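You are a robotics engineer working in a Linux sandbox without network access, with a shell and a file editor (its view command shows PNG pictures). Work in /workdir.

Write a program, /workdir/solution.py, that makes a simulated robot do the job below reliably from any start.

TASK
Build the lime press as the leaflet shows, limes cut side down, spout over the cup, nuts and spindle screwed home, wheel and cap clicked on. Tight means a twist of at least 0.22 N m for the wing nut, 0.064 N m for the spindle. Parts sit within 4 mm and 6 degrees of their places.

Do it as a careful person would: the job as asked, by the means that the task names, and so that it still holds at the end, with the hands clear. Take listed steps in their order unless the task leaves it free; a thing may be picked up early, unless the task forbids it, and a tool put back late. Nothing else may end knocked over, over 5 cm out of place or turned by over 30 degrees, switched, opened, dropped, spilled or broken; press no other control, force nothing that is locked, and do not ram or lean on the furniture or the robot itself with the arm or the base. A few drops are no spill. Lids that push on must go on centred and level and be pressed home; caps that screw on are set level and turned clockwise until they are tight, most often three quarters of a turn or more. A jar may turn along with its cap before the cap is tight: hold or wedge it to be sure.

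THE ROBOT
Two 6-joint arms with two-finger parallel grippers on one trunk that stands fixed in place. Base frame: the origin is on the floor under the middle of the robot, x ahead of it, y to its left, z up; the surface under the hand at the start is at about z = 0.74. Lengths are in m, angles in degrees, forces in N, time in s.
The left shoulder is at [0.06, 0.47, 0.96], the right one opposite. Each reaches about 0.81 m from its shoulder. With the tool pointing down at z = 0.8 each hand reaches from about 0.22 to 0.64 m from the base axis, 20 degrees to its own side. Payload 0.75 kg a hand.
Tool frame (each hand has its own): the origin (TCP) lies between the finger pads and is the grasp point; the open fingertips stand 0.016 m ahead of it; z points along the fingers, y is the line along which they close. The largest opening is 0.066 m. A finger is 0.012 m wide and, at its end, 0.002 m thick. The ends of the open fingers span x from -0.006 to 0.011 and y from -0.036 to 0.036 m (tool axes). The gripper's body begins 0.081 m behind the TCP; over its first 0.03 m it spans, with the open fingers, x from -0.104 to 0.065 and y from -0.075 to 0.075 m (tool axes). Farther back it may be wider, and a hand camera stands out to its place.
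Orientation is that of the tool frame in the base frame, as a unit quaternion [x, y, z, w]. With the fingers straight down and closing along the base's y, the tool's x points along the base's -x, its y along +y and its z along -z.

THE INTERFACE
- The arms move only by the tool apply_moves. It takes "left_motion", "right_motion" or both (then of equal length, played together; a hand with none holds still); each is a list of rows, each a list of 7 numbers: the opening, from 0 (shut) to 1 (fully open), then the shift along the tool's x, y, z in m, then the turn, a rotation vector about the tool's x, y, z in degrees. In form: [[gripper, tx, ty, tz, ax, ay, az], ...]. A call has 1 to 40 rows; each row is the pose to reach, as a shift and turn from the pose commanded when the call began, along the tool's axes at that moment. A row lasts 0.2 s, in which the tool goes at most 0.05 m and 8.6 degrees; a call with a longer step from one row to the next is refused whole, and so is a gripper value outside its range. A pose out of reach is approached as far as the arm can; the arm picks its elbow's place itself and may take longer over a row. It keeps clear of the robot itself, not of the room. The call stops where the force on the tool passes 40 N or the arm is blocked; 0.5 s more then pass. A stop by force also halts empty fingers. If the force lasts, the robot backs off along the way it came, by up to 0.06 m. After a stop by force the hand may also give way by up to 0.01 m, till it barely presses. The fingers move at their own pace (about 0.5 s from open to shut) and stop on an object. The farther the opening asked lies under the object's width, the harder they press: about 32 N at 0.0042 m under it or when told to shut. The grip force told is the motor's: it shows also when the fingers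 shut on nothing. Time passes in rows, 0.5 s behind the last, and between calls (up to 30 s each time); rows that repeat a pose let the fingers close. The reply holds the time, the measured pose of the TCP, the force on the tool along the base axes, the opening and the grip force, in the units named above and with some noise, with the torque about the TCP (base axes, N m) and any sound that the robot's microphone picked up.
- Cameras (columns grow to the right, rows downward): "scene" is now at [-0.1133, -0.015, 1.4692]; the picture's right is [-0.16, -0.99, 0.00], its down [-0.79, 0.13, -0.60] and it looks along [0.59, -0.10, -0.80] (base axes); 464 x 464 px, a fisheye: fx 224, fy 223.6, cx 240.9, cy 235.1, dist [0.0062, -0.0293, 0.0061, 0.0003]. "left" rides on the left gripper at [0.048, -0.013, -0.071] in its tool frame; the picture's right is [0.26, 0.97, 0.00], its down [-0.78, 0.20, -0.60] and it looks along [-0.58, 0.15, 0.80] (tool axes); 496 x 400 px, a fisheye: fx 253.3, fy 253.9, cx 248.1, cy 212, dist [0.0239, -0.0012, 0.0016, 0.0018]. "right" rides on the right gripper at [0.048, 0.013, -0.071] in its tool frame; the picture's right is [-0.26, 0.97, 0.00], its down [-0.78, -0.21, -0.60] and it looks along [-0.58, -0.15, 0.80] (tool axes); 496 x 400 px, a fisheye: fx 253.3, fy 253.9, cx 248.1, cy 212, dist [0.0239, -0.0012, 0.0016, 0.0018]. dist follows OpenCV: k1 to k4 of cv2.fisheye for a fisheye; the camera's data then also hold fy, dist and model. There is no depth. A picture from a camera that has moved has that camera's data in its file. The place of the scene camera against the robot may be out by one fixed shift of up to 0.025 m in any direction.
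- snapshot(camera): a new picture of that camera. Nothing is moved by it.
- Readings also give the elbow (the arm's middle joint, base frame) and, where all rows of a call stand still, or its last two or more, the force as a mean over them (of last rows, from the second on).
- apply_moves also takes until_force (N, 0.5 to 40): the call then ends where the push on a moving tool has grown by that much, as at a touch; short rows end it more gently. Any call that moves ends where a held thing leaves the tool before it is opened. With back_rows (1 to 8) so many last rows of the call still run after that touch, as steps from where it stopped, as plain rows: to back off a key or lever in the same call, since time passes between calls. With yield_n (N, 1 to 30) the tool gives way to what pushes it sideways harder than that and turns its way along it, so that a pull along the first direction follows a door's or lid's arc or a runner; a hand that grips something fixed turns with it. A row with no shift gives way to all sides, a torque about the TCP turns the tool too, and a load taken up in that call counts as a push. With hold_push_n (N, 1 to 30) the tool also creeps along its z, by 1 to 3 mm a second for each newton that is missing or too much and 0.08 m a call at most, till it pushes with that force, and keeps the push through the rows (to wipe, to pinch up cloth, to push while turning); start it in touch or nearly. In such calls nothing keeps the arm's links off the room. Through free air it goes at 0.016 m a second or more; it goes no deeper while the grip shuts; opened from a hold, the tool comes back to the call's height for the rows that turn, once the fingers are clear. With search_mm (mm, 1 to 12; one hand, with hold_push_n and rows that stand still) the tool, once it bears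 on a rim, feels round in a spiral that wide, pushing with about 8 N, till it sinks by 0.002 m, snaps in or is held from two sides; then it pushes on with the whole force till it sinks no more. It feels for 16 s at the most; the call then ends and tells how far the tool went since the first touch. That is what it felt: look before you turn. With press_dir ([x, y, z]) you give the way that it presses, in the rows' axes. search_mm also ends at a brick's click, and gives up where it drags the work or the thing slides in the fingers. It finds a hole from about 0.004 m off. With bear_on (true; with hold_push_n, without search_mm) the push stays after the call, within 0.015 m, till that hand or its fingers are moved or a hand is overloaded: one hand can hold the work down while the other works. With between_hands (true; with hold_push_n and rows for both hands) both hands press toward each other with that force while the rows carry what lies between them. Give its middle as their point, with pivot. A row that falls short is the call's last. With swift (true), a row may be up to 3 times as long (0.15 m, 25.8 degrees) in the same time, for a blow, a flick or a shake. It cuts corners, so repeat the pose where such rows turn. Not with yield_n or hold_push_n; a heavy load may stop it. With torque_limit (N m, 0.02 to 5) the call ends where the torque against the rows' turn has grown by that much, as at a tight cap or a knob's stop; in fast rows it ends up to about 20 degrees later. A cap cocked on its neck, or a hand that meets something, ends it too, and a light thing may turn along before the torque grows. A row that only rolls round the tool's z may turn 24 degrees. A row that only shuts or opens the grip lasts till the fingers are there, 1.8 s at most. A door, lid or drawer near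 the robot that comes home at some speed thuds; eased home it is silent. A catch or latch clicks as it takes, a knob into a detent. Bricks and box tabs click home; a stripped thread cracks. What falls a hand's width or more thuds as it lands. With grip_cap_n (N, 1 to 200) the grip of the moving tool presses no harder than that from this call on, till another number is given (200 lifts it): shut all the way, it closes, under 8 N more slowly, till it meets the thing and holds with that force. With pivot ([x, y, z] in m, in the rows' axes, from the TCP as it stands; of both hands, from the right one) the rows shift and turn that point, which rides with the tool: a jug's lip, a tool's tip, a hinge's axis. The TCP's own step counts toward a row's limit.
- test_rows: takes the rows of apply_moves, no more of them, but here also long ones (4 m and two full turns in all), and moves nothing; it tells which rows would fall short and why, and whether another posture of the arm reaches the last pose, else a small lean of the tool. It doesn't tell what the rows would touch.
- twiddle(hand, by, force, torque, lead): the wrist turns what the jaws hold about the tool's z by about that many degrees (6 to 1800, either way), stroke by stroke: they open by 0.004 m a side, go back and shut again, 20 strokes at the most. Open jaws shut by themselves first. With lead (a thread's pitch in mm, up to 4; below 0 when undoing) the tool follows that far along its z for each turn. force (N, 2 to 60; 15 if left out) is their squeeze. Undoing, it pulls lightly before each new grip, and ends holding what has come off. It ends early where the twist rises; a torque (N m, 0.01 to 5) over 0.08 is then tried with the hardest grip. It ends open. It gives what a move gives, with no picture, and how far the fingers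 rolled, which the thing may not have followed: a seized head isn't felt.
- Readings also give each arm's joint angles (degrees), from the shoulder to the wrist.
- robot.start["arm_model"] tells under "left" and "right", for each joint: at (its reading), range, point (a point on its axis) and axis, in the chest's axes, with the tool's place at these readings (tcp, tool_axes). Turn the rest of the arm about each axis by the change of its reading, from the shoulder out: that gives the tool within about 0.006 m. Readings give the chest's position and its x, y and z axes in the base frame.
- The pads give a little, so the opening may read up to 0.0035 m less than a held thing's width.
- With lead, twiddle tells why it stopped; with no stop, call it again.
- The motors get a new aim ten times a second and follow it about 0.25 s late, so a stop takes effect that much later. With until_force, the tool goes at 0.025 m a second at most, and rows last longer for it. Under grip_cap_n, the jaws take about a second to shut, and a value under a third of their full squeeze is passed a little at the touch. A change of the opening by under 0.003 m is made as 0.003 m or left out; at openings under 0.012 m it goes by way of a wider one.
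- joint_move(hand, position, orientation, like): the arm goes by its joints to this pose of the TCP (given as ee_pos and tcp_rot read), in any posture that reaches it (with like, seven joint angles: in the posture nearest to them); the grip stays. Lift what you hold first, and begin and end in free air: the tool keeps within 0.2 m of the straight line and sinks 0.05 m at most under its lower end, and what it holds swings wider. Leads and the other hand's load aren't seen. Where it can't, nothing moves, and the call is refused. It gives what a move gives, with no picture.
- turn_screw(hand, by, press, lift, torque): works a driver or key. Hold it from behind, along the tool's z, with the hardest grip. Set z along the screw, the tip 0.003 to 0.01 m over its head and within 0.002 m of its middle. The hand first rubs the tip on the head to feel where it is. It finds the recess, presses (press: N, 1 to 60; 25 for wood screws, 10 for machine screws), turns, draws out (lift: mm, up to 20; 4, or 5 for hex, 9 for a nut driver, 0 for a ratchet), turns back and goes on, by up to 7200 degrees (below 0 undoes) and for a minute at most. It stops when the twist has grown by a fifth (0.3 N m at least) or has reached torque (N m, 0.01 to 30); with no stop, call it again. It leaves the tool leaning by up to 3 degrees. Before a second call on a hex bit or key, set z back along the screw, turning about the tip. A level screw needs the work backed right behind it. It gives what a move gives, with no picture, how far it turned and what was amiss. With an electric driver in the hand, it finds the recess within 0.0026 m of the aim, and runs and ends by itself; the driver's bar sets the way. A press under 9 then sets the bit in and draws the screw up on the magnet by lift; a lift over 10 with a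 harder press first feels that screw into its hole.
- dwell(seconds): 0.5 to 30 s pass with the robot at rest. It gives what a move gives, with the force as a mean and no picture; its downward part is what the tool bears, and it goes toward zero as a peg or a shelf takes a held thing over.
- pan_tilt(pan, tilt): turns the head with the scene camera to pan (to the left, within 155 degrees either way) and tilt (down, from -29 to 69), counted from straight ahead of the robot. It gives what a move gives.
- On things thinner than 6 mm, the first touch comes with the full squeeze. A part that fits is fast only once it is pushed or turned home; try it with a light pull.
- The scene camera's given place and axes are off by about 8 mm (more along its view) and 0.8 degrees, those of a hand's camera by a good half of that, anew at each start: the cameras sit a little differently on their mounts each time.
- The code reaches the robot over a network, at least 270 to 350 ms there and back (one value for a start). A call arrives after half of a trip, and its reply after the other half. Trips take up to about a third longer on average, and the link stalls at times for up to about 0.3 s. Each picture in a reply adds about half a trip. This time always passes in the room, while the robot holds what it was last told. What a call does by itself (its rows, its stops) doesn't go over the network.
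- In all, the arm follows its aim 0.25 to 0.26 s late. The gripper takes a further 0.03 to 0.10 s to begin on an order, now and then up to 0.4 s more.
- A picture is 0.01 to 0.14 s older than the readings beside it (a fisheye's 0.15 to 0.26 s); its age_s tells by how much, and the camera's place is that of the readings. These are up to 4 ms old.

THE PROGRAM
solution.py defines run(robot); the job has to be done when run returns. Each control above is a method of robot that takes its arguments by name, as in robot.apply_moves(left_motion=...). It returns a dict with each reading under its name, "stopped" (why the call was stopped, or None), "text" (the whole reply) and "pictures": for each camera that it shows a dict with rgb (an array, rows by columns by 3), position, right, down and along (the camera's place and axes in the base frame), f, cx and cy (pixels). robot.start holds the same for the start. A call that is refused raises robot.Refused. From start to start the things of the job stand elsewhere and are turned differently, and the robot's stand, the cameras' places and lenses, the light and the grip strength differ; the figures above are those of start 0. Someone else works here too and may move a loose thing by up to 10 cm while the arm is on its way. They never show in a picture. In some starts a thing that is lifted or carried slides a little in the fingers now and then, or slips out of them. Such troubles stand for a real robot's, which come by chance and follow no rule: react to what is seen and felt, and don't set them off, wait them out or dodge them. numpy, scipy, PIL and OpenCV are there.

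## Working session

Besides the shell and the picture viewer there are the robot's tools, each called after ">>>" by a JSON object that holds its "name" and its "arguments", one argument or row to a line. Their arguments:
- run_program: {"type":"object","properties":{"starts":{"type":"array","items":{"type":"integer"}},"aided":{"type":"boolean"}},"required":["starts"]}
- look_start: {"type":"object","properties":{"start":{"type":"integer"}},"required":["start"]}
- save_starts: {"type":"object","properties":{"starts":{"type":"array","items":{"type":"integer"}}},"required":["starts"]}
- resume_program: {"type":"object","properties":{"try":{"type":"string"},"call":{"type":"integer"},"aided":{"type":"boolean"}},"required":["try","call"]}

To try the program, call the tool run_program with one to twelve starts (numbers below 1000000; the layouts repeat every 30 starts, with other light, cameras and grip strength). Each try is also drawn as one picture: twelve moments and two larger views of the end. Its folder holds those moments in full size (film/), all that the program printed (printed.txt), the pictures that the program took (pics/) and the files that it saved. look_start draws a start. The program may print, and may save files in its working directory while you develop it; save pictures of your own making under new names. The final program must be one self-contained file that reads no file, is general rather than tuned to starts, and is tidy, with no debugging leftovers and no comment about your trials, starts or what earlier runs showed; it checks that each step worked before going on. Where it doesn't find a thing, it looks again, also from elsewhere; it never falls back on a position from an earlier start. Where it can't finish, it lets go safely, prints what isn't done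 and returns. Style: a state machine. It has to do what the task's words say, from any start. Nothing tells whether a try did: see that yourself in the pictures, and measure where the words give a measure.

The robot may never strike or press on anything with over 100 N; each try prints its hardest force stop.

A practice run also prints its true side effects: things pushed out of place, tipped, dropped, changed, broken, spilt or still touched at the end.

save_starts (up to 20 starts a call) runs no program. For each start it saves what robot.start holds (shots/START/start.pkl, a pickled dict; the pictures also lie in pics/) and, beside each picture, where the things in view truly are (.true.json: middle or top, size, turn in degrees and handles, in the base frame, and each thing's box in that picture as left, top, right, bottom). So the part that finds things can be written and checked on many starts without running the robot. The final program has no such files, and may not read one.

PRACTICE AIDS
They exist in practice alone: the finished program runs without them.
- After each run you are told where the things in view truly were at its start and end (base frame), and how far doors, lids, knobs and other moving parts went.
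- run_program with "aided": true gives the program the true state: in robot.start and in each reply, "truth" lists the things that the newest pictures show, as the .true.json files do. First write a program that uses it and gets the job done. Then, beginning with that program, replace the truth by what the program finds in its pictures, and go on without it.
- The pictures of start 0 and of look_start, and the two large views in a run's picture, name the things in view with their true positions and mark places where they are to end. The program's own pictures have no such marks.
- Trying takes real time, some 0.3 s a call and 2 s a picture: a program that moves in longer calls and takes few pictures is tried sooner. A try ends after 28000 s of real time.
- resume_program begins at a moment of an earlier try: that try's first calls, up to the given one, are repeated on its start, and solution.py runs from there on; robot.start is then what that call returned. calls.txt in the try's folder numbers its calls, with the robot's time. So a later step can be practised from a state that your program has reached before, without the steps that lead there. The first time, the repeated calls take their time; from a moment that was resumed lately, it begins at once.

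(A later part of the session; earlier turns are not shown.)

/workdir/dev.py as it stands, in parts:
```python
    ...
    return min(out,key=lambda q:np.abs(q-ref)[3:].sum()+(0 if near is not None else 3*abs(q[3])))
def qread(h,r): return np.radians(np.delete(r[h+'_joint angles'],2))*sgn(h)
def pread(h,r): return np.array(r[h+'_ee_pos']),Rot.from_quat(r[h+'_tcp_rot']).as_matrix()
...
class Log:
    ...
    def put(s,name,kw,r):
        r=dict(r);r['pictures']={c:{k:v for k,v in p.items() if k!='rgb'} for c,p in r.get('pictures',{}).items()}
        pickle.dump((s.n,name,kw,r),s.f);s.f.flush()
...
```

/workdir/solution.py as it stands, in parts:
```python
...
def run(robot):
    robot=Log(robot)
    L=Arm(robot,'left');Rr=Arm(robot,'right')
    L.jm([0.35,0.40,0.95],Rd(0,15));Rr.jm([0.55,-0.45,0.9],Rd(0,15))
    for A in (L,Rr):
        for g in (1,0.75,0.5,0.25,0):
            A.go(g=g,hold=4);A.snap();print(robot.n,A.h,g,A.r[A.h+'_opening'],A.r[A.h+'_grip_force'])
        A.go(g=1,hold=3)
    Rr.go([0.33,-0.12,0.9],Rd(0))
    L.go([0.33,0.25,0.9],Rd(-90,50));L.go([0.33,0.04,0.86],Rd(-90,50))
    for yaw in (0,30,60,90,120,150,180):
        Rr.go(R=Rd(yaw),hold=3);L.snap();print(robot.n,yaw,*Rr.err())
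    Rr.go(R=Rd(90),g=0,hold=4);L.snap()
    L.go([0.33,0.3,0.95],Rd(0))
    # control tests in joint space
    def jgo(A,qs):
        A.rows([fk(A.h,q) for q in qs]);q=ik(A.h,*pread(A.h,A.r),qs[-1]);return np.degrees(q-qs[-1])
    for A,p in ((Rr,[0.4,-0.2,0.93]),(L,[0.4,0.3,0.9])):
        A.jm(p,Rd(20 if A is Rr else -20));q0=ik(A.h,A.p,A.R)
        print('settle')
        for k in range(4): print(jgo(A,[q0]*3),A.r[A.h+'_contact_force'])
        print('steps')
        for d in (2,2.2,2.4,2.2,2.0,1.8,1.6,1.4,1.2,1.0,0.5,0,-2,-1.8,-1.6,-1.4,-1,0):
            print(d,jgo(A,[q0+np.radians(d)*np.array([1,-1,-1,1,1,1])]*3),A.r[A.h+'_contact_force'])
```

```bash
cd /workdir; mkdir -p src; cat > src/00_head.py <<'E'
"""Builds the lime screw press with two arms and their hand cameras."""
import itertools
from dataclasses import dataclass

import cv2
import numpy as np
from scipy.ndimage import map_coordinates
from scipy.spatial.transform import Rotation

MM = 0.001
DEG = np.pi / 180
TABLE = 0.74
X, Y, Z = np.eye(3)


class Failed(Exception):
    """A step did not work out."""


# ---------------------------------------------------------------- geometry

def turn(axis, angle):
    """Rotation matrices about an axis; the angle may be an array."""
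    angle = np.asarray(angle, float)[..., None, None]
    k = np.cross(np.eye(3), unit(np.asarray(axis, float)))
    return np.eye(3) + np.sin(angle) * k + (1 - np.cos(angle)) * (k @ k)


def pose(place=(0, 0, 0), axes=np.eye(3)):
    place = np.asarray(place, float)
    out = np.zeros(np.broadcast_shapes(place.shape[:-1], axes.shape[:-2]) + (4, 4))
    out[..., :3, :3], out[..., :3, 3], out[..., 3, 3] = axes, place, 1
    return out


def inverse(frame):
    back = np.swapaxes(frame[..., :3, :3], -1, -2)
    return pose(-(back @ frame[..., :3, 3:])[..., 0], back)


def carry(frame, points):
    """Points given in a frame, in the frame's parent."""
    points = np.asarray(points, float)
    moved = np.atleast_2d(points) @ np.swapaxes(frame[..., :3, :3], -1, -2) + frame[..., None, :3, 3]
    return moved[..., 0, :] if points.ndim == 1 else moved


def shifted(frame, by):
    return pose(frame[..., :3, 3] + by, frame[..., :3, :3])


def twist(step):
    """The pose of a shift and a rotation vector."""
    return pose(step[:3], cv2.Rodrigues(np.array(step[3:], float))[0])


def rotation_vector(axes):
    return Rotation.from_matrix(axes).as_rotvec()


def length(vector):
    return np.linalg.norm(vector, axis=-1)


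def unit(vector):
    return vector / (length(vector)[..., None] + 1e-12)


def wrap(angle):
    return (angle + np.pi) % (2 * np.pi) - np.pi


def bearing(vector):
    return np.arctan2(vector[..., 1], vector[..., 0])


def angle_between(a, b):
    return np.arccos(np.clip((unit(a) * unit(b)).sum(-1), -1, 1))


def pointing_down(yaw=0.0, lean=0.0, roll=0.0):
    """Tool axes with the fingers down, the tips leaning toward the yaw direction."""
    return turn(Z, yaw) @ turn(Y, -np.asarray(lean)) @ turn(X, roll) @ np.diag([-1.0, 1.0, -1.0])


def between(start, end, step=0.025, angle=5 * DEG):
    """Poses along the straight way from start (left out) to end."""
    way = end[:3, 3] - start[:3, 3]
    spin = rotation_vector(start[:3, :3].T @ end[:3, :3])
    count = int(np.ceil(max(length(way) / step, length(spin) / angle, 1)))
    share = np.arange(1, count + 1)[:, None] / count
    return pose(start[:3, 3] + share * way, start[:3, :3] @ Rotation.from_rotvec(share * spin).as_matrix())


def robust_fit(misses, start, sigma, scale, rounds=3):
    """Gauss-Newton with Cauchy weights; sigma is each unknown's spread about zero."""
    x = np.array(start, float)
    for _ in range(rounds):
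        miss = misses(x)
        slope = np.array([(misses(x + step) - miss) / 1e-3 for step in np.diag(sigma * 1e-3)]).T
        weighted = slope.T / (1 + (miss / scale) ** 2)
        normal = weighted @ slope + np.eye(len(x))
        x -= sigma * np.linalg.solve(normal, weighted @ miss + x / sigma)
    return x, np.linalg.inv(normal) * np.outer(sigma, sigma)
E
cat > src/10_arm.py <<'E'


# ---------------------------------------------------------------- arms

UPPER_ARM = np.array([0.05955, 0, 0.3])
FOREARM = 0.3
HAND = 0.1997
FULL_OPENING = 0.066
JOINT_LOW = np.array([-175, -104, 2, -175, -105, -175]) * DEG
JOINT_HIGH = np.array([175, 70, 178, 175, 126, 175]) * DEG


def chain(shoulder, q):
    """Elbow, wrist, joint axes and tool pose for joint angles q (..., 6)."""
    q = np.moveaxis(np.asarray(q), -1, 0)
    waist = turn(Z, q[0])
    elbow = shoulder + waist @ turn(Y, q[1]) @ UPPER_ARM
    fore = waist @ turn(Y, q[1] + q[2])
    wrist = elbow + FOREARM * fore[..., 2]
    rolled = fore @ turn(Z, q[3])
    tool = rolled @ turn(Y, q[4]) @ turn(Z, q[5])
    axes = np.stack([waist[..., 2], waist[..., 1], waist[..., 1],
                     fore[..., 2], rolled[..., 1], tool[..., 2]], -2)
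    return elbow, wrist, axes, pose(wrist + HAND * tool[..., 2], tool)


def joints_for(shoulder, tool, near=None):
    """Elbow-up joint angles for tool poses; NaN where they are out of reach."""
    wrist = tool[..., :3, 3] - HAND * tool[..., :3, 2] - shoulder
    upper, bend = length(UPPER_ARM), np.arctan2(UPPER_ARM[0], UPPER_ARM[2])
    cosine = (length(wrist) ** 2 - upper ** 2 - FOREARM ** 2) / (2 * upper * FOREARM)
    fold = np.arccos(np.where(np.abs(cosine) <= 1, cosine, np.nan))
    waist = bearing(wrist)
    lift = (np.arctan2(length(wrist[..., :2]), wrist[..., 2]) - bend
            - np.arctan2(FOREARM * np.sin(fold), upper + FOREARM * np.cos(fold)))
    m = np.swapaxes(turn(Z, waist) @ turn(Y, lift + fold + bend), -1, -2) @ tool[..., :3, :3]
    first, second = (np.stack([waist, lift, fold + bend, np.arctan2(s * m[..., 1, 2], s * m[..., 0, 2]),
                               s * np.arccos(np.clip(m[..., 2, 2], -1, 1)),
                               np.arctan2(s * m[..., 2, 1], -s * m[..., 2, 0])], -1) for s in (1, -1))
    roll = 0 if near is None else near[..., 3]
    return np.where((np.abs(first[..., 3] - roll) <= np.abs(second[..., 3] - roll))[..., None], first, second)


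def joint_margin(q):
    """Angle left to the nearest joint limit, the stretched elbow or the straight wrist."""
    limits = np.minimum(q - JOINT_LOW, JOINT_HIGH - q).min(-1)
    return np.nan_to_num(np.minimum(limits, np.minimum((q[..., 2] - 28 * DEG) / 2, np.abs(q[..., 4]))), nan=-1)


def jacobian(shoulder, q):
    elbow, wrist, axes, tool = chain(shoulder, q)
    pivots = np.array([shoulder, shoulder, elbow, wrist, wrist, wrist])
    return np.hstack([np.cross(axes, tool[:3, 3] - pivots), axes]).T


def weight_torques(shoulder, q):
    """Rough torque of the arm's own weight about each joint."""
    elbow, wrist, axes, tool = chain(shoulder, q)
    hand = wrist + 0.1 * tool[..., :3, 2]
    at_wrist = 6.0 * (hand - wrist)
    at_elbow = 6.0 * (hand - elbow) + 4.4 * (wrist - elbow)
    at_shoulder = at_elbow + 17.0 * (elbow - shoulder)
    levers = np.stack([at_shoulder, at_shoulder, at_elbow, at_wrist, at_wrist, at_wrist], -2)
    return (axes * np.cross(levers, -Z)).sum(-1)


class Arm:
    """One arm. Poses are true ones: the motors' offsets and their friction are allowed for."""

    def __init__(self, robot, side):
        self.robot, self.side = robot, side
        self.sign = 1 if side == "left" else -1
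        self.shoulder = np.array(robot.start["chest position"]) + [0.06, 0.47 * self.sign, 0]
        self.reading_signs = np.array([-self.sign, 1, 1, -self.sign, 1, -self.sign])
        self.offset, self.sag = np.zeros(6), np.zeros(6)
        self.take_reading(robot.start)
        picture = robot.start["pictures"][side]
        self.mount = inverse(self.tool) @ given_camera(picture)
        self.aim = self.motor.copy()
        self.wanted = self.motor.copy()
        self.heading = np.zeros(6)
        self.learnt_lag = np.zeros((3, 6))
        self.grip = 1.0

    def take_reading(self, reply):
        """Merges the joint, elbow and tool readings into the motors' angles."""
        self.reply = reply
        read = {name: np.array(reply[f"{self.side}_{name}"])
                for name in ("joint angles", "ee_pos", "tcp_rot", "elbow", "opening", "grip_force", "contact_force")}
        q = np.delete(read["joint angles"], 2) * DEG * self.reading_signs
        elbow, _, axes, tool = chain(self.shoulder, q)
        spin = rotation_vector(Rotation.from_quat(read["tcp_rot"]).as_matrix() @ tool[:3, :3].T)
        elbow_slope = np.cross(axes, elbow - self.shoulder).T * [1, 1, 0, 0, 0, 0]
        slope = np.vstack([jacobian(self.shoulder, q), elbow_slope, np.eye(6)])
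        miss = np.concatenate([read["ee_pos"] - tool[:3, 3], spin, read["elbow"] - elbow, np.zeros(6)])
        noise = np.repeat([0.1 * MM, 0.05 * DEG, 0.2 * MM, 0.04 * DEG, 0.04 * DEG], 3)
        self.motor = q + np.linalg.lstsq(slope / noise[:, None], miss / noise, rcond=None)[0]
        self.opening, self.squeeze = float(read["opening"]), float(read["grip_force"])
        self.force = read["contact_force"]

    def true_angles(self, motor):
        return motor + self.offset + self.sag * weight_torques(self.shoulder, motor)

    def motor_angles(self, q):
        return q - self.offset - self.sag * weight_torques(self.shoulder, q - self.offset)

    def tool_at(self, q):
        return chain(self.shoulder, q)[3]

    @property
    def q(self):
        return self.true_angles(self.motor)

    @property
    def tool(self):
        return self.tool_at(self.q)

    def solve(self, tool, near=None):
        return joints_for(self.shoulder, tool, near)

    def lag(self, motor, heading):
        """How far the joints stay from their aim after moving the given way."""
        load = weight_torques(self.shoulder, motor)
        bias = np.array([0, 0.35 + 0.105 * load[1], 0.12 * load[2], 0, 0, 0])
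        width = np.array([0.15, 0.6 + 0.02 * load[1], 0.3, 0.25, 0.2, 0.2])
        return (bias - heading * width) * DEG + self.learnt_lag[heading.astype(int), np.arange(6)]

    def send(self, aims, grips=None, **options):
        """Plays motor aims as rows; returns why the robot stopped, or None."""
        grips = [self.grip] * len(aims) if grips is None else grips
        for first in range(0, len(aims), 40):
            chunk = aims[first:first + 40]
            rows = self.rows(chunk, grips[first:first + 40])
            self.take_reading(self.robot.apply_moves(**{f"{self.side}_motion": rows}, **options))
            self.aim = chunk[-1]
            if self.reply["stopped"]:
                self.lose_aim()
                return self.reply["stopped"]
        return None

    def rows(self, aims, grips):
        steps = inverse(self.tool_at(self.aim)) @ self.tool_at(np.array(aims))
        turns = rotation_vector(steps[:, :3, :3]) / DEG
        return np.column_stack([grips, steps[:, :3, 3], turns]).tolist()

    def lose_aim(self):
        """After a stop the robot aims at about where it is."""
        self.wanted = self.motor.copy()
        self.heading = np.zeros(6)
        self.aim = self.motor - self.lag(self.motor, self.heading)

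    def aims_for(self, path):
        """Motor aims that make the joints pass through the true angles of a path."""
        aims, last = [], self.aim
        for motor in self.motor_angles(np.asarray(path)):
            step = motor - self.wanted
            self.heading = np.where(np.abs(step) > 0.02 * DEG, np.sign(step), self.heading)
            self.wanted = motor
            aim = motor - self.lag(motor, self.heading)
            count = len(between(self.tool_at(last), self.tool_at(aim), 0.045, 8 * DEG))
            aims += [last + (aim - last) * (k + 1) / count for k in range(count)]
            last = aim
        return aims

    def follow(self, path, rest=1, free=True, **options):
        """Moves through true joint angles. In free air the lag at the end is learnt."""
        aims = self.aims_for(path)
        stopped = self.send(aims + aims[-1:] * rest, **options)
        if free and rest and not stopped:
            self.learn_lag()
        return stopped

    def learn_lag(self, gain=0.8):
        miss = np.clip(self.motor - self.aim - self.lag(self.motor, self.heading), -0.6 * DEG, 0.6 * DEG)
        self.learnt_lag[self.heading.astype(int), np.arange(6)] += gain * miss
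        self.learnt_lag = np.clip(self.learnt_lag, -1.5 * DEG, 1.5 * DEG)
        self.wanted = self.motor.copy()

    def line(self, goal, step=0.02, start=None):
        """True joint angles along the straight way to a tool pose."""
        q = self.true_angles(self.wanted) if start is None else start
        path = []
        for tool in between(self.tool_at(q), goal, step):
            q = self.solve(tool, q)
            path.append(q)
        path = np.array(path)
        if np.isnan(path).any() or (path < JOINT_LOW).any() or (path > JOINT_HIGH).any():
            raise Failed(f"the {self.side} arm can't reach")
        return path

    def go(self, goal, step=0.02, **options):
        return self.follow(self.line(goal, step), **options)

    def settle(self, goal, within=0.4 * MM, tries=5):
        """Corrects what the readings show to be left of the way to a pose."""
        for _ in range(tries):
            tool = self.tool
            if (length(tool[:3, 3] - goal[:3, 3]) < within
                    and length(rotation_vector(tool[:3, :3].T @ goal[:3, :3])) < 0.5 * DEG + 5 * within):
                break
            self.go(goal, rest=2)
        return length(self.tool[:3, 3] - goal[:3, 3])

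    def jump(self, q):
        """Goes by the joints to true angles; afterwards the aim is known exactly."""
        self.wanted = self.motor_angles(q)
        self.heading = np.zeros(6)
        aim = self.wanted - self.lag(self.wanted, self.heading)
        tool = self.tool_at(aim)
        like = np.insert(aim * self.reading_signs / DEG, 2, 0)
        self.take_reading(self.robot.joint_move(
            hand=self.side, position=tool[:3, 3].tolist(),
            orientation=Rotation.from_matrix(tool[:3, :3]).as_quat().tolist(), like=like.tolist()))
        self.aim, self.wanted = aim, self.motor.copy()

    def set_opening(self, width, rest=2, **options):
        self.grip = float(np.clip(width / FULL_OPENING, 0, 1))
        self.send([self.aim] * rest, **options)

    def look(self):
        return View(self.robot.snapshot(camera=self.side)["pictures"][self.side], self)
E
cat > src/20_view.py <<'E'


# ---------------------------------------------------------------- pictures

def given_camera(picture):
    axes = np.column_stack([picture["right"], picture["down"], picture["along"]])
    return pose(picture["position"], Rotation.from_matrix(axes).as_matrix())


class View:
    """A fisheye picture with the pose of its camera."""

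    def __init__(self, picture, arm=None):
        self.rgb = np.asarray(picture["rgb"], np.uint8)
        self.focal = np.array([picture["f"], picture["fy"]])
        self.centre = np.array([picture["cx"], picture["cy"]])
        self.dist = np.array(picture["dist"])
        self.arm, self.frame = arm, given_camera(picture)
        if arm:
            self.motor, self.opening = arm.motor.copy(), arm.opening
            self.locate()

    def locate(self):
        self.tool = self.arm.tool_at(self.arm.true_angles(self.motor))
        self.frame = self.tool @ self.arm.mount

    @property
    def eye(self):
        return self.frame[:3, 3]

    def stretch(self, angle):
        square, k = angle * angle, self.dist
        return 1 + square * (k[0] + square * (k[1] + square * (k[2] + square * k[3])))

    def pixels(self, points, frame=None):
        frame = self.frame if frame is None else frame
        local = (points - frame[:3, 3]) @ frame[:3, :3]
        across = np.hypot(local[..., 0], local[..., 1]) + 1e-12
        angle = np.minimum(np.arctan2(across, local[..., 2]), 1.5)
        return self.centre + self.focal * local[..., :2] * (angle * self.stretch(angle) / across)[..., None]

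    def local_rays(self, pixels):
        flat = (pixels - self.centre) / self.focal
        bent = angle = length(flat)
        for _ in range(5):
            angle = bent / self.stretch(angle)
        return np.concatenate([unit(flat) * np.sin(angle)[..., None], np.cos(angle)[..., None]], -1)

    def on_level(self, pixels, height):
        rays = self.local_rays(np.asarray(pixels, float)) @ self.frame[:3, :3].T
        return self.eye + rays * (height - self.eye[2]) / np.minimum(rays[..., 2:], -1e-3)

    def sample(self, image, pixels):
        """Bilinear values of an image at pixels of shape (rows, columns, 2)."""
        return cv2.remap(image, pixels.astype(np.float32), None, cv2.INTER_LINEAR)

    def clear_mask(self):
        """Where neither the lens's rim nor a finger is."""
        rows, columns = self.rgb.shape[:2]
        mask = np.zeros((rows, columns), np.uint8)
        cv2.circle(mask, tuple(np.round(self.centre).astype(int).tolist()), int(self.focal[0] * 1.06), 1, -1)
        mask[:2] = mask[-2:] = mask[:, :2] = mask[:, -2:] = 0
        if self.arm:
            cover = np.zeros_like(mask)
            for side, piece in itertools.product((1, -1), FINGER_PIECES):
                corners = on_finger(piece, side, self.opening)
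                dense = np.concatenate([np.linspace(a, b, 6) for a, b in itertools.combinations(corners, 2)])
                cv2.fillConvexPoly(cover, cv2.convexHull(self.pixels(dense, self.arm.mount).astype(np.int32)), 1)
            mask[cv2.dilate(cover, np.ones((5, 5), np.uint8)) > 0] = 0
        return mask


# Finger outlines in mm and tool axes, y counted from the fingertip's inner face.
FINGER_EDGES = [[(-1.27, -0.05, 16), (-25.21, 6.66, -50)],
                [(9.0, 0, 16), (-1.27, -0.05, 16)],
                [(8.38, 2.25, 16), (16.67, 19.92, -25)]]
FINGER_PIECES = [[(-1.3, 0, 16), (9, 0, 16), (8.4, 2.3, 16), (-1.3, 2.3, 16), (-29, 7.7, -60), (-29, 24, -60),
                  (21, 5.5, -40), (19.5, 26, -40)],
                 [(21, 5.5, -40), (19.5, 26, -40), (33, 7, -52), (33, 26, -52), (33, 7.5, -66), (33, 26, -66),
                  (-29, 7.7, -60), (-29, 26, -60), (0, 9, -90), (0, 26, -90)]]


def on_finger(points_mm, side, opening):
    return (np.array(points_mm) * MM + [0, opening / 2, 0]) * [1, side, 1]
E
cat > src/30_calib.py <<'E'


# ---------------------------------------------------------------- calibration

def fit_mount(arm, views):
    """Finds the camera's pose in the tool frame from the outline of the open fingers."""
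    grey = np.percentile([view.rgb.mean(2) for view in views], 60, axis=0).astype(np.float32)
    grey, view = cv2.GaussianBlur(grey, (0, 0), 1.0), views[0]
    points, along, inner = [], [], []
    for side, (ends, count) in itertools.product((1, -1), zip(FINGER_EDGES, (16, 4, 16))):
        start, end = on_finger(ends, side, view.opening)
        points += list(np.linspace(start, end, count + 2)[1:-1])
        along += [unit(end - start)] * count
        inner += [on_finger((3, 2, 2), side, view.opening)] * count
    points, along, inner = np.array(points), np.array(along), np.array(inner)
    step, sigma = np.zeros(6), np.repeat([5 * MM, 0.4 * DEG], 3)
    for reach in (36, 24, 12, 6, 3, 3):
        mount = arm.mount @ twist(step)
        pixels = view.pixels(points, mount)
        normal = unit(view.pixels(points + 0.1 * MM * along, mount) - pixels)[:, ::-1] * [-1, 1]
        normal *= np.sign(((pixels - view.pixels(inner, mount)) * normal).sum(1))[:, None]
        offsets = np.arange(-reach, reach + 0.1, 0.2)
        scan = pixels[:, None] + normal[:, None] * offsets[:, None]
        rise = (view.sample(grey, scan + normal[:, None]) - view.sample(grey, scan - normal[:, None]))
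        found = scan[np.arange(len(scan)), rise.argmax(1)]

        def misses(x):
            return ((view.pixels(points, arm.mount @ twist(x)) - found) * normal).sum(1) / 0.15

        step, _ = robust_fit(misses, step, sigma, reach * 1.5)
    if np.median(np.abs(misses(step))) > 4:
        raise Failed(f"the {arm.side} camera doesn't show the fingers")
    arm.mount = arm.mount @ twist(step)


def grain_features(view):
    """Features of the wood's grain, found in the picture as laid onto the table."""
    cell = 1.0 * MM
    xs = np.arange(max(0.15, view.eye[0] - 0.3), min(0.9, view.eye[0] + 0.36), cell)
    ys = np.arange(view.eye[1] - 0.34, view.eye[1] + 0.34, cell)
    grid = np.stack(np.broadcast_arrays(xs[:, None], ys, TABLE), -1)
    pixels = view.pixels(grid)
    tone = np.log(view.rgb[..., 1:].astype(np.float32).mean(2) + 8)
    flat = view.sample(tone, pixels)
    usable = view.sample(cv2.erode(view.clear_mask(), np.ones((15, 15), np.uint8)), pixels)
    usable[unit(view.eye - grid)[..., 2] < 0.5] = 0
    flat = cv2.GaussianBlur(flat, (0, 0), 1.1) - cv2.GaussianBlur(flat, (0, 0), 8)
    flat = np.clip(128 + 1500 * flat, 0, 255).astype(np.uint8)
    sift = cv2.SIFT_create(contrastThreshold=0.02, edgeThreshold=20)
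    spots = sorted({(k.pt, k.size): k.response for k in sift.detect(flat, usable)}.items(), key=lambda s: -s[1])
    if len(spots) < 20:
        return None
    spots, codes = sift.compute(flat, [cv2.KeyPoint(*place, size, 0) for (place, size), _ in spots[:1500]])
    places = np.array([[xs[0] + k.pt[1] * cell, ys[0] + k.pt[0] * cell, TABLE] for k in spots])
    return places, view.local_rays(view.pixels(places)), codes


def grain_matches(views):
    """Rays from pairs of views that meet on the table: two index arrays and two ray arrays."""
    features = [grain_features(view) for view in views]
    matcher, found = cv2.BFMatcher(), []
    for (i, a), (j, b) in itertools.combinations(enumerate(features), 2):
        if a is None or b is None or length(views[i].eye[:2] - views[j].eye[:2]) > 0.45:
            continue
        pairs = np.array([(m.queryIdx, m.trainIdx) for m, n in matcher.knnMatch(a[2], b[2], 2)
                          if m.distance < 0.8 * n.distance], int).reshape(-1, 2)
        pairs = pairs[length(a[0][pairs[:, 0]] - b[0][pairs[:, 1]]) < 0.11]
        if len(pairs) < 12:
            continue
        _, agree = cv2.findHomography(a[0][pairs[:, 0], :2] / MM, b[0][pairs[:, 1], :2] / MM, cv2.RANSAC, 1.3)
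        pairs = pairs[agree[:, 0] > 0]
        if len(pairs) >= 12:
            found += [(i, j, a[1][m], b[1][n]) for m, n in pairs[::len(pairs) // 60 + 1]]
    if len(found) < 100:
        raise Failed("too little of the table's grain is seen")
    return [np.array(column) for column in zip(*found)]


def calibrate(arms, views):
    """Fits joint offsets, sag and camera mounts so that all views agree on the table's grain."""
    for arm in arms:
        fit_mount(arm, [view for view in views if view.arm is arm])
    for view in views:
        view.locate()
    first, second, first_rays, second_rays = grain_matches(views)
    mounts = [arm.mount for arm in arms]
    motors = np.array([view.motor for view in views])
    owners = [np.array([view.arm is arm for view in views]) for arm in arms]
    arm_sigma = np.concatenate([np.array([1.5, 2, 2, 3, 3, 3]) * DEG, np.array([1e-3, 0.1, 0.2, 0.4, 0.4, 1e-3]) * DEG,
                                np.repeat([0.25 * MM, 0.1 * DEG], 3)])
    view_sigma = np.repeat([0.3 * MM, 0.05 * DEG], 3)
    sigma = np.concatenate([arm_sigma, arm_sigma, np.tile(view_sigma, len(views))])

    def cameras(x):
        frames = np.zeros((len(views), 4, 4))
        for arm, mount, owned, part in zip(arms, mounts, owners, x[:36].reshape(2, 18)):
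            arm.offset, arm.sag, arm.mount = part[:6], part[6:12], mount @ twist(part[12:])
            frames[owned] = arm.tool_at(arm.true_angles(motors[owned])) @ arm.mount
        own = x[36:].reshape(-1, 6)
        return frames @ pose(own[:, :3], Rotation.from_rotvec(own[:, 3:]).as_matrix())

    def misses(x):
        frames, spots, blur = cameras(x), [], []
        for index, local in ((first, first_rays), (second, second_rays)):
            rays = np.einsum("nij,nj->ni", frames[index, :3, :3], local)
            distance = (TABLE - frames[index, 2, 3]) / rays[:, 2]
            spots.append(frames[index, :2, 3] + rays[:, :2] * distance[:, None])
            blur.append(distance / np.sqrt(np.abs(rays[:, 2])) * 0.002)
        return ((spots[0] - spots[1]) / np.hypot(*blur)[:, None]).ravel()

    x = np.zeros(len(sigma))
    for scale in (100, 20, 5, 2, 1, 1):
        x, spread = robust_fit(misses, x, sigma, scale, rounds=2)
    miss = np.median(np.abs(misses(x)))
    if miss > 1.5:
        raise Failed("the pictures of the table don't agree")
    for view, frame in zip(views, cameras(x)):
        view.locate()
        view.frame = frame
    return x, spread, miss, first, second
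E
cat > build.py <<'E'
import glob,sys
src=''.join(open(f).read() for f in sorted(glob.glob('/workdir/src/*.py')))
open('/workdir/press.py','w').write(src)
if len(sys.argv)>1:
    if sys.argv[1]=='final': open('/workdir/solution.py','w').write(src)
    else: open('/workdir/solution.py','w').write(src+'\n\nimport sys; sys.path.insert(0,"/workdir")\n'+open(sys.argv[1]).read())
E
mkdir -p exp; cat > exp/survey.py <<'E'
from dev import Log
import time,pickle
SURVEY=[(0.30,0.40,0.96,0,0,0),(0.45,0.43,0.87,35,0,-20),(0.54,0.40,0.96,0,12,0),(0.42,0.36,0.90,-95,0,0),(0.47,0.24,1.0,-15,8,0),(0.36,0.27,0.99,-30,-15,20),(0.30,0.12,1.0,-20,0,0),(0.36,0.04,1.02,-50,25,0)]
def run(robot):
    robot=Log(robot);np.set_printoptions(precision=2,suppress=True,linewidth=170)
    arms=[Arm(robot,'left'),Arm(robot,'right')];views=[]
    for arm in arms: arm.jump(arm.solve(pose((0.3,0.4*arm.sign,1.03),pointing_down())))
    for arm in arms:
        s=arm.sign
        for x,y,z,yaw,lean,roll in SURVEY:
            goal=pose((x,y*s,z),pointing_down(yaw*s*DEG,lean*DEG,roll*s*DEG))
            if z>0.98 and arm.tool[2,3]<0.98: arm.go(shifted(arm.tool,Z*0.08),rest=0)
            st=arm.go(goal,0.03,rest=3);views.append(arm.look())
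            print(robot.n,arm.side,st,(arm.tool-goal)[:3,3]*1000,arm.q/DEG)
        arm.go(pose((0.3,0.4*s,1.03),pointing_down()),0.03)
E
python3 build.py exp/survey.py; python3 - <<'E'
import sys;sys.path.insert(0,'/workdir')
from press import *
np.set_printoptions(precision=1,suppress=True)
exec([l for l in open('exp/survey.py') if l.startswith('SURVEY')][0])
for x,y,z,yaw,lean,roll in SURVEY:
    q=joints_for(np.array([.06,.47,.96]),pose((x,y,z),pointing_down(yaw*DEG,lean*DEG,roll*DEG)));print(q/DEG,joint_margin(q)/DEG,chain(np.array([.06,.47,.96]),q)[3][:3,3]*1000)
E
```

```text
[-16.3 -17.1 127.5   0.   69.6 -16.3] 49.738784263247595 [300. 400. 960.]
[  2.6  11.  117.3 -24.8  43.5 -15.5] 43.511697152084736 [450. 430. 870.]
[-9.1 18.6 84.8  2.1 64.7 -9.8] 28.419868875489982 [540. 400. 960.]
[-17.   10.5 108.2   0.   61.2  78. ] 40.108229979569195 [420. 360. 900.]
[-30.2  17.1  79.    2.1  76.2 -15.5] 25.497853762882617 [ 470.  240. 1000.]
[-42.6  13.1  89.8  16.4  95.8 -11. ] 30.24101864278329 [360. 270. 990.]
[-55.6  13.3  84.1   0.   82.6 -35.6] 28.055472303838826 [ 300.  120. 1000.]
[-56.1  16.4  79.3   3.   59.4  -7. ] 25.67122751955138 [ 360.   40. 1020.]
```

```bash
cd /workdir && ls && wc -l src/*.py exp/*.py && cat src/00_head.py src/10_arm.py
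```

```text
__pycache__
ba.py
build.py
cam.py
dev.py
exp
fing.py
fit1.py
mont.py
pics
press.py
runs
shots
solution.py
src
start0
tmp
up.py
  104 src/00_head.py
  221 src/10_arm.py
   84 src/20_view.py
  120 src/30_calib.py
   15 exp/survey.py
  544 total
"""Builds the lime screw press with two arms and their hand cameras."""
import itertools
from dataclasses import dataclass

import cv2
import numpy as np
from scipy.ndimage import map_coordinates
from scipy.spatial.transform import Rotation

MM = 0.001
DEG = np.pi / 180
TABLE = 0.74
X, Y, Z = np.eye(3)


class Failed(Exception):
    """A step did not work out."""


# ---------------------------------------------------------------- geometry

def turn(axis, angle):
    """Rotation matrices about an axis; the angle may be an array."""
    angle = np.asarray(angle, float)[..., None, None]
    k = np.cross(np.eye(3), unit(np.asarray(axis, float)))
    return np.eye(3) + np.sin(angle) * k + (1 - np.cos(angle)) * (k @ k)


def pose(place=(0, 0, 0), axes=np.eye(3)):
    place = np.asarray(place, float)
    out = np.zeros(np.broadcast_shapes(place.shape[:-1], axes.shape[:-2]) + (4, 4))
    out[..., :3, :3], out[..., :3, 3], out[..., 3, 3] = axes, place, 1
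    return out


def inverse(frame):
    back = np.swapaxes(frame[..., :3, :3], -1, -2)
    return pose(-(back @ frame[..., :3, 3:])[..., 0], back)


def carry(frame, points):
    """Points given in a frame, in the frame's parent."""
    points = np.asarray(points, float)
    moved = np.atleast_2d(points) @ np.swapaxes(frame[..., :3, :3], -1, -2) + frame[..., None, :3, 3]
    return moved[..., 0, :] if points.ndim == 1 else moved


def shifted(frame, by):
    return pose(frame[..., :3, 3] + by, frame[..., :3, :3])


def twist(step):
    """The pose of a shift and a rotation vector."""
    return pose(step[:3], cv2.Rodrigues(np.array(step[3:], float))[0])


def rotation_vector(axes):
    return Rotation.from_matrix(axes).as_rotvec()


def length(vector):
    return np.linalg.norm(vector, axis=-1)


def unit(vector):
    return vector / (length(vector)[..., None] + 1e-12)


def wrap(angle):
    return (angle + np.pi) % (2 * np.pi) - np.pi


def bearing(vector):
    return np.arctan2(vector[..., 1], vector[..., 0])


def angle_between(a, b):
    return np.arccos(np.clip((unit(a) * unit(b)).sum(-1), -1, 1))


def pointing_down(yaw=0.0, lean=0.0, roll=0.0):
    """Tool axes with the fingers down, the tips leaning toward the yaw direction."""
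    return turn(Z, yaw) @ turn(Y, -np.asarray(lean)) @ turn(X, roll) @ np.diag([-1.0, 1.0, -1.0])


def between(start, end, step=0.025, angle=5 * DEG):
    """Poses along the straight way from start (left out) to end."""
    way = end[:3, 3] - start[:3, 3]
    spin = rotation_vector(start[:3, :3].T @ end[:3, :3])
    count = int(np.ceil(max(length(way) / step, length(spin) / angle, 1)))
    share = np.arange(1, count + 1)[:, None] / count
    return pose(start[:3, 3] + share * way, start[:3, :3] @ Rotation.from_rotvec(share * spin).as_matrix())


def robust_fit(misses, start, sigma, scale, rounds=3):
    """Gauss-Newton with Cauchy weights; sigma is each unknown's spread about zero."""
    x = np.array(start, float)
    for _ in range(rounds):
        miss = misses(x)
        slope = np.array([(misses(x + step) - miss) / 1e-3 for step in np.diag(sigma * 1e-3)]).T
        weighted = slope.T / (1 + (miss / scale) ** 2)
        normal = weighted @ slope + np.eye(len(x))
        x -= sigma * np.linalg.solve(normal, weighted @ miss + x / sigma)
    return x, np.linalg.inv(normal) * np.outer(sigma, sigma)


# ---------------------------------------------------------------- arms

UPPER_ARM = np.array([0.05955, 0, 0.3])
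FOREARM = 0.3
HAND = 0.1997
FULL_OPENING = 0.066
JOINT_LOW = np.array([-175, -104, 2, -175, -105, -175]) * DEG
JOINT_HIGH = np.array([175, 70, 178, 175, 126, 175]) * DEG


def chain(shoulder, q):
    """Elbow, wrist, joint axes and tool pose for joint angles q (..., 6)."""
    q = np.moveaxis(np.asarray(q), -1, 0)
    waist = turn(Z, q[0])
    elbow = shoulder + waist @ turn(Y, q[1]) @ UPPER_ARM
    fore = waist @ turn(Y, q[1] + q[2])
    wrist = elbow + FOREARM * fore[..., 2]
    rolled = fore @ turn(Z, q[3])
    tool = rolled @ turn(Y, q[4]) @ turn(Z, q[5])
    axes = np.stack([waist[..., 2], waist[..., 1], waist[..., 1],
                     fore[..., 2], rolled[..., 1], tool[..., 2]], -2)
    return elbow, wrist, axes, pose(wrist + HAND * tool[..., 2], tool)


def joints_for(shoulder, tool, near=None):
    """Elbow-up joint angles for tool poses; NaN where they are out of reach."""
    wrist = tool[..., :3, 3] - HAND * tool[..., :3, 2] - shoulder
    upper, bend = length(UPPER_ARM), np.arctan2(UPPER_ARM[0], UPPER_ARM[2])
    cosine = (length(wrist) ** 2 - upper ** 2 - FOREARM ** 2) / (2 * upper * FOREARM)
    fold = np.arccos(np.where(np.abs(cosine) <= 1, cosine, np.nan))
    waist = bearing(wrist)
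    lift = (np.arctan2(length(wrist[..., :2]), wrist[..., 2]) - bend
            - np.arctan2(FOREARM * np.sin(fold), upper + FOREARM * np.cos(fold)))
    m = np.swapaxes(turn(Z, waist) @ turn(Y, lift + fold + bend), -1, -2) @ tool[..., :3, :3]
    first, second = (np.stack([waist, lift, fold + bend, np.arctan2(s * m[..., 1, 2], s * m[..., 0, 2]),
                               s * np.arccos(np.clip(m[..., 2, 2], -1, 1)),
                               np.arctan2(s * m[..., 2, 1], -s * m[..., 2, 0])], -1) for s in (1, -1))
    roll = 0 if near is None else near[..., 3]
    return np.where((np.abs(first[..., 3] - roll) <= np.abs(second[..., 3] - roll))[..., None], first, second)


def joint_margin(q):
    """Angle left to the nearest joint limit, the stretched elbow or the straight wrist."""
    limits = np.minimum(q - JOINT_LOW, JOINT_HIGH - q).min(-1)
    return np.nan_to_num(np.minimum(limits, np.minimum((q[..., 2] - 28 * DEG) / 2, np.abs(q[..., 4]))), nan=-1)


def jacobian(shoulder, q):
    elbow, wrist, axes, tool = chain(shoulder, q)
    pivots = np.array([shoulder, shoulder, elbow, wrist, wrist, wrist])
    return np.hstack([np.cross(axes, tool[:3, 3] - pivots), axes]).T


def weight_torques(shoulder, q):
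    """Rough torque of the arm's own weight about each joint."""
    elbow, wrist, axes, tool = chain(shoulder, q)
    hand = wrist + 0.1 * tool[..., :3, 2]
    at_wrist = 6.0 * (hand - wrist)
    at_elbow = 6.0 * (hand - elbow) + 4.4 * (wrist - elbow)
    at_shoulder = at_elbow + 17.0 * (elbow - shoulder)
    levers = np.stack([at_shoulder, at_shoulder, at_elbow, at_wrist, at_wrist, at_wrist], -2)
    return (axes * np.cross(levers, -Z)).sum(-1)


class Arm:
    """One arm. Poses are true ones: the motors' offsets and their friction are allowed for."""

    def __init__(self, robot, side):
        self.robot, self.side = robot, side
        self.sign = 1 if side == "left" else -1
        self.shoulder = np.array(robot.start["chest position"]) + [0.06, 0.47 * self.sign, 0]
        self.reading_signs = np.array([-self.sign, 1, 1, -self.sign, 1, -self.sign])
        self.offset, self.sag = np.zeros(6), np.zeros(6)
        self.take_reading(robot.start)
        picture = robot.start["pictures"][side]
        self.mount = inverse(self.tool) @ given_camera(picture)
        self.aim = self.motor.copy()
        self.wanted = self.motor.copy()
        self.heading = np.zeros(6)
        self.learnt_lag = np.zeros((3, 6))
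        self.grip = 1.0

    def take_reading(self, reply):
        """Merges the joint, elbow and tool readings into the motors' angles."""
        self.reply = reply
        read = {name: np.array(reply[f"{self.side}_{name}"])
                for name in ("joint angles", "ee_pos", "tcp_rot", "elbow", "opening", "grip_force", "contact_force")}
        q = np.delete(read["joint angles"], 2) * DEG * self.reading_signs
        elbow, _, axes, tool = chain(self.shoulder, q)
        spin = rotation_vector(Rotation.from_quat(read["tcp_rot"]).as_matrix() @ tool[:3, :3].T)
        elbow_slope = np.cross(axes, elbow - self.shoulder).T * [1, 1, 0, 0, 0, 0]
        slope = np.vstack([jacobian(self.shoulder, q), elbow_slope, np.eye(6)])
        miss = np.concatenate([read["ee_pos"] - tool[:3, 3], spin, read["elbow"] - elbow, np.zeros(6)])
        noise = np.repeat([0.1 * MM, 0.05 * DEG, 0.2 * MM, 0.04 * DEG, 0.04 * DEG], 3)
        self.motor = q + np.linalg.lstsq(slope / noise[:, None], miss / noise, rcond=None)[0]
        self.opening, self.squeeze = float(read["opening"]), float(read["grip_force"])
        self.force = read["contact_force"]

    def true_angles(self, motor):
        return motor + self.offset + self.sag * weight_torques(self.shoulder, motor)

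    def motor_angles(self, q):
        return q - self.offset - self.sag * weight_torques(self.shoulder, q - self.offset)

    def tool_at(self, q):
        return chain(self.shoulder, q)[3]

    @property
    def q(self):
        return self.true_angles(self.motor)

    @property
    def tool(self):
        return self.tool_at(self.q)

    def solve(self, tool, near=None):
        return joints_for(self.shoulder, tool, near)

    def lag(self, motor, heading):
        """How far the joints stay from their aim after moving the given way."""
        load = weight_torques(self.shoulder, motor)
        bias = np.array([0, 0.35 + 0.105 * load[1], 0.12 * load[2], 0, 0, 0])
        width = np.array([0.15, 0.6 + 0.02 * load[1], 0.3, 0.25, 0.2, 0.2])
        return (bias - heading * width) * DEG + self.learnt_lag[heading.astype(int), np.arange(6)]

    def send(self, aims, grips=None, **options):
        """Plays motor aims as rows; returns why the robot stopped, or None."""
        grips = [self.grip] * len(aims) if grips is None else grips
        for first in range(0, len(aims), 40):
            chunk = aims[first:first + 40]
            rows = self.rows(chunk, grips[first:first + 40])
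            self.take_reading(self.robot.apply_moves(**{f"{self.side}_motion": rows}, **options))
            self.aim = chunk[-1]
            if self.reply["stopped"]:
                self.lose_aim()
                return self.reply["stopped"]
        return None

    def rows(self, aims, grips):
        steps = inverse(self.tool_at(self.aim)) @ self.tool_at(np.array(aims))
        turns = rotation_vector(steps[:, :3, :3]) / DEG
        return np.column_stack([grips, steps[:, :3, 3], turns]).tolist()

    def lose_aim(self):
        """After a stop the robot aims at about where it is."""
        self.wanted = self.motor.copy()
        self.heading = np.zeros(6)
        self.aim = self.motor - self.lag(self.motor, self.heading)

    def aims_for(self, path):
        """Motor aims that make the joints pass through the true angles of a path."""
        aims, last = [], self.aim
        for motor in self.motor_angles(np.asarray(path)):
            step = motor - self.wanted
            self.heading = np.where(np.abs(step) > 0.02 * DEG, np.sign(step), self.heading)
            self.wanted = motor
            aim = motor - self.lag(motor, self.heading)
            count = len(between(self.tool_at(last), self.tool_at(aim), 0.045, 8 * DEG))
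            aims += [last + (aim - last) * (k + 1) / count for k in range(count)]
            last = aim
        return aims

    def follow(self, path, rest=1, free=True, **options):
        """Moves through true joint angles. In free air the lag at the end is learnt."""
        aims = self.aims_for(path)
        stopped = self.send(aims + aims[-1:] * rest, **options)
        if free and rest and not stopped:
            self.learn_lag()
        return stopped

    def learn_lag(self, gain=0.8):
        miss = np.clip(self.motor - self.aim - self.lag(self.motor, self.heading), -0.6 * DEG, 0.6 * DEG)
        self.learnt_lag[self.heading.astype(int), np.arange(6)] += gain * miss
        self.learnt_lag = np.clip(self.learnt_lag, -1.5 * DEG, 1.5 * DEG)
        self.wanted = self.motor.copy()

    def line(self, goal, step=0.02, start=None):
        """True joint angles along the straight way to a tool pose."""
        q = self.true_angles(self.wanted) if start is None else start
        path = []
        for tool in between(self.tool_at(q), goal, step):
            q = self.solve(tool, q)
            path.append(q)
        path = np.array(path)
        if np.isnan(path).any() or (path < JOINT_LOW).any() or (path > JOINT_HIGH).any():
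            raise Failed(f"the {self.side} arm can't reach")
        return path

    def go(self, goal, step=0.02, **options):
        return self.follow(self.line(goal, step), **options)

    def settle(self, goal, within=0.4 * MM, tries=5):
        """Corrects what the readings show to be left of the way to a pose."""
        for _ in range(tries):
            tool = self.tool
            if (length(tool[:3, 3] - goal[:3, 3]) < within
                    and length(rotation_vector(tool[:3, :3].T @ goal[:3, :3])) < 0.5 * DEG + 5 * within):
                break
            self.go(goal, rest=2)
        return length(self.tool[:3, 3] - goal[:3, 3])

    def jump(self, q):
        """Goes by the joints to true angles; afterwards the aim is known exactly."""
        self.wanted = self.motor_angles(q)
        self.heading = np.zeros(6)
        aim = self.wanted - self.lag(self.wanted, self.heading)
        tool = self.tool_at(aim)
        like = np.insert(aim * self.reading_signs / DEG, 2, 0)
        self.take_reading(self.robot.joint_move(
            hand=self.side, position=tool[:3, 3].tolist(),
            orientation=Rotation.from_matrix(tool[:3, :3]).as_quat().tolist(), like=like.tolist()))
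        self.aim, self.wanted = aim, self.motor.copy()

    def set_opening(self, width, rest=2, **options):
        self.grip = float(np.clip(width / FULL_OPENING, 0, 1))
        self.send([self.aim] * rest, **options)

    def look(self):
        return View(self.robot.snapshot(camera=self.side)["pictures"][self.side], self)
```

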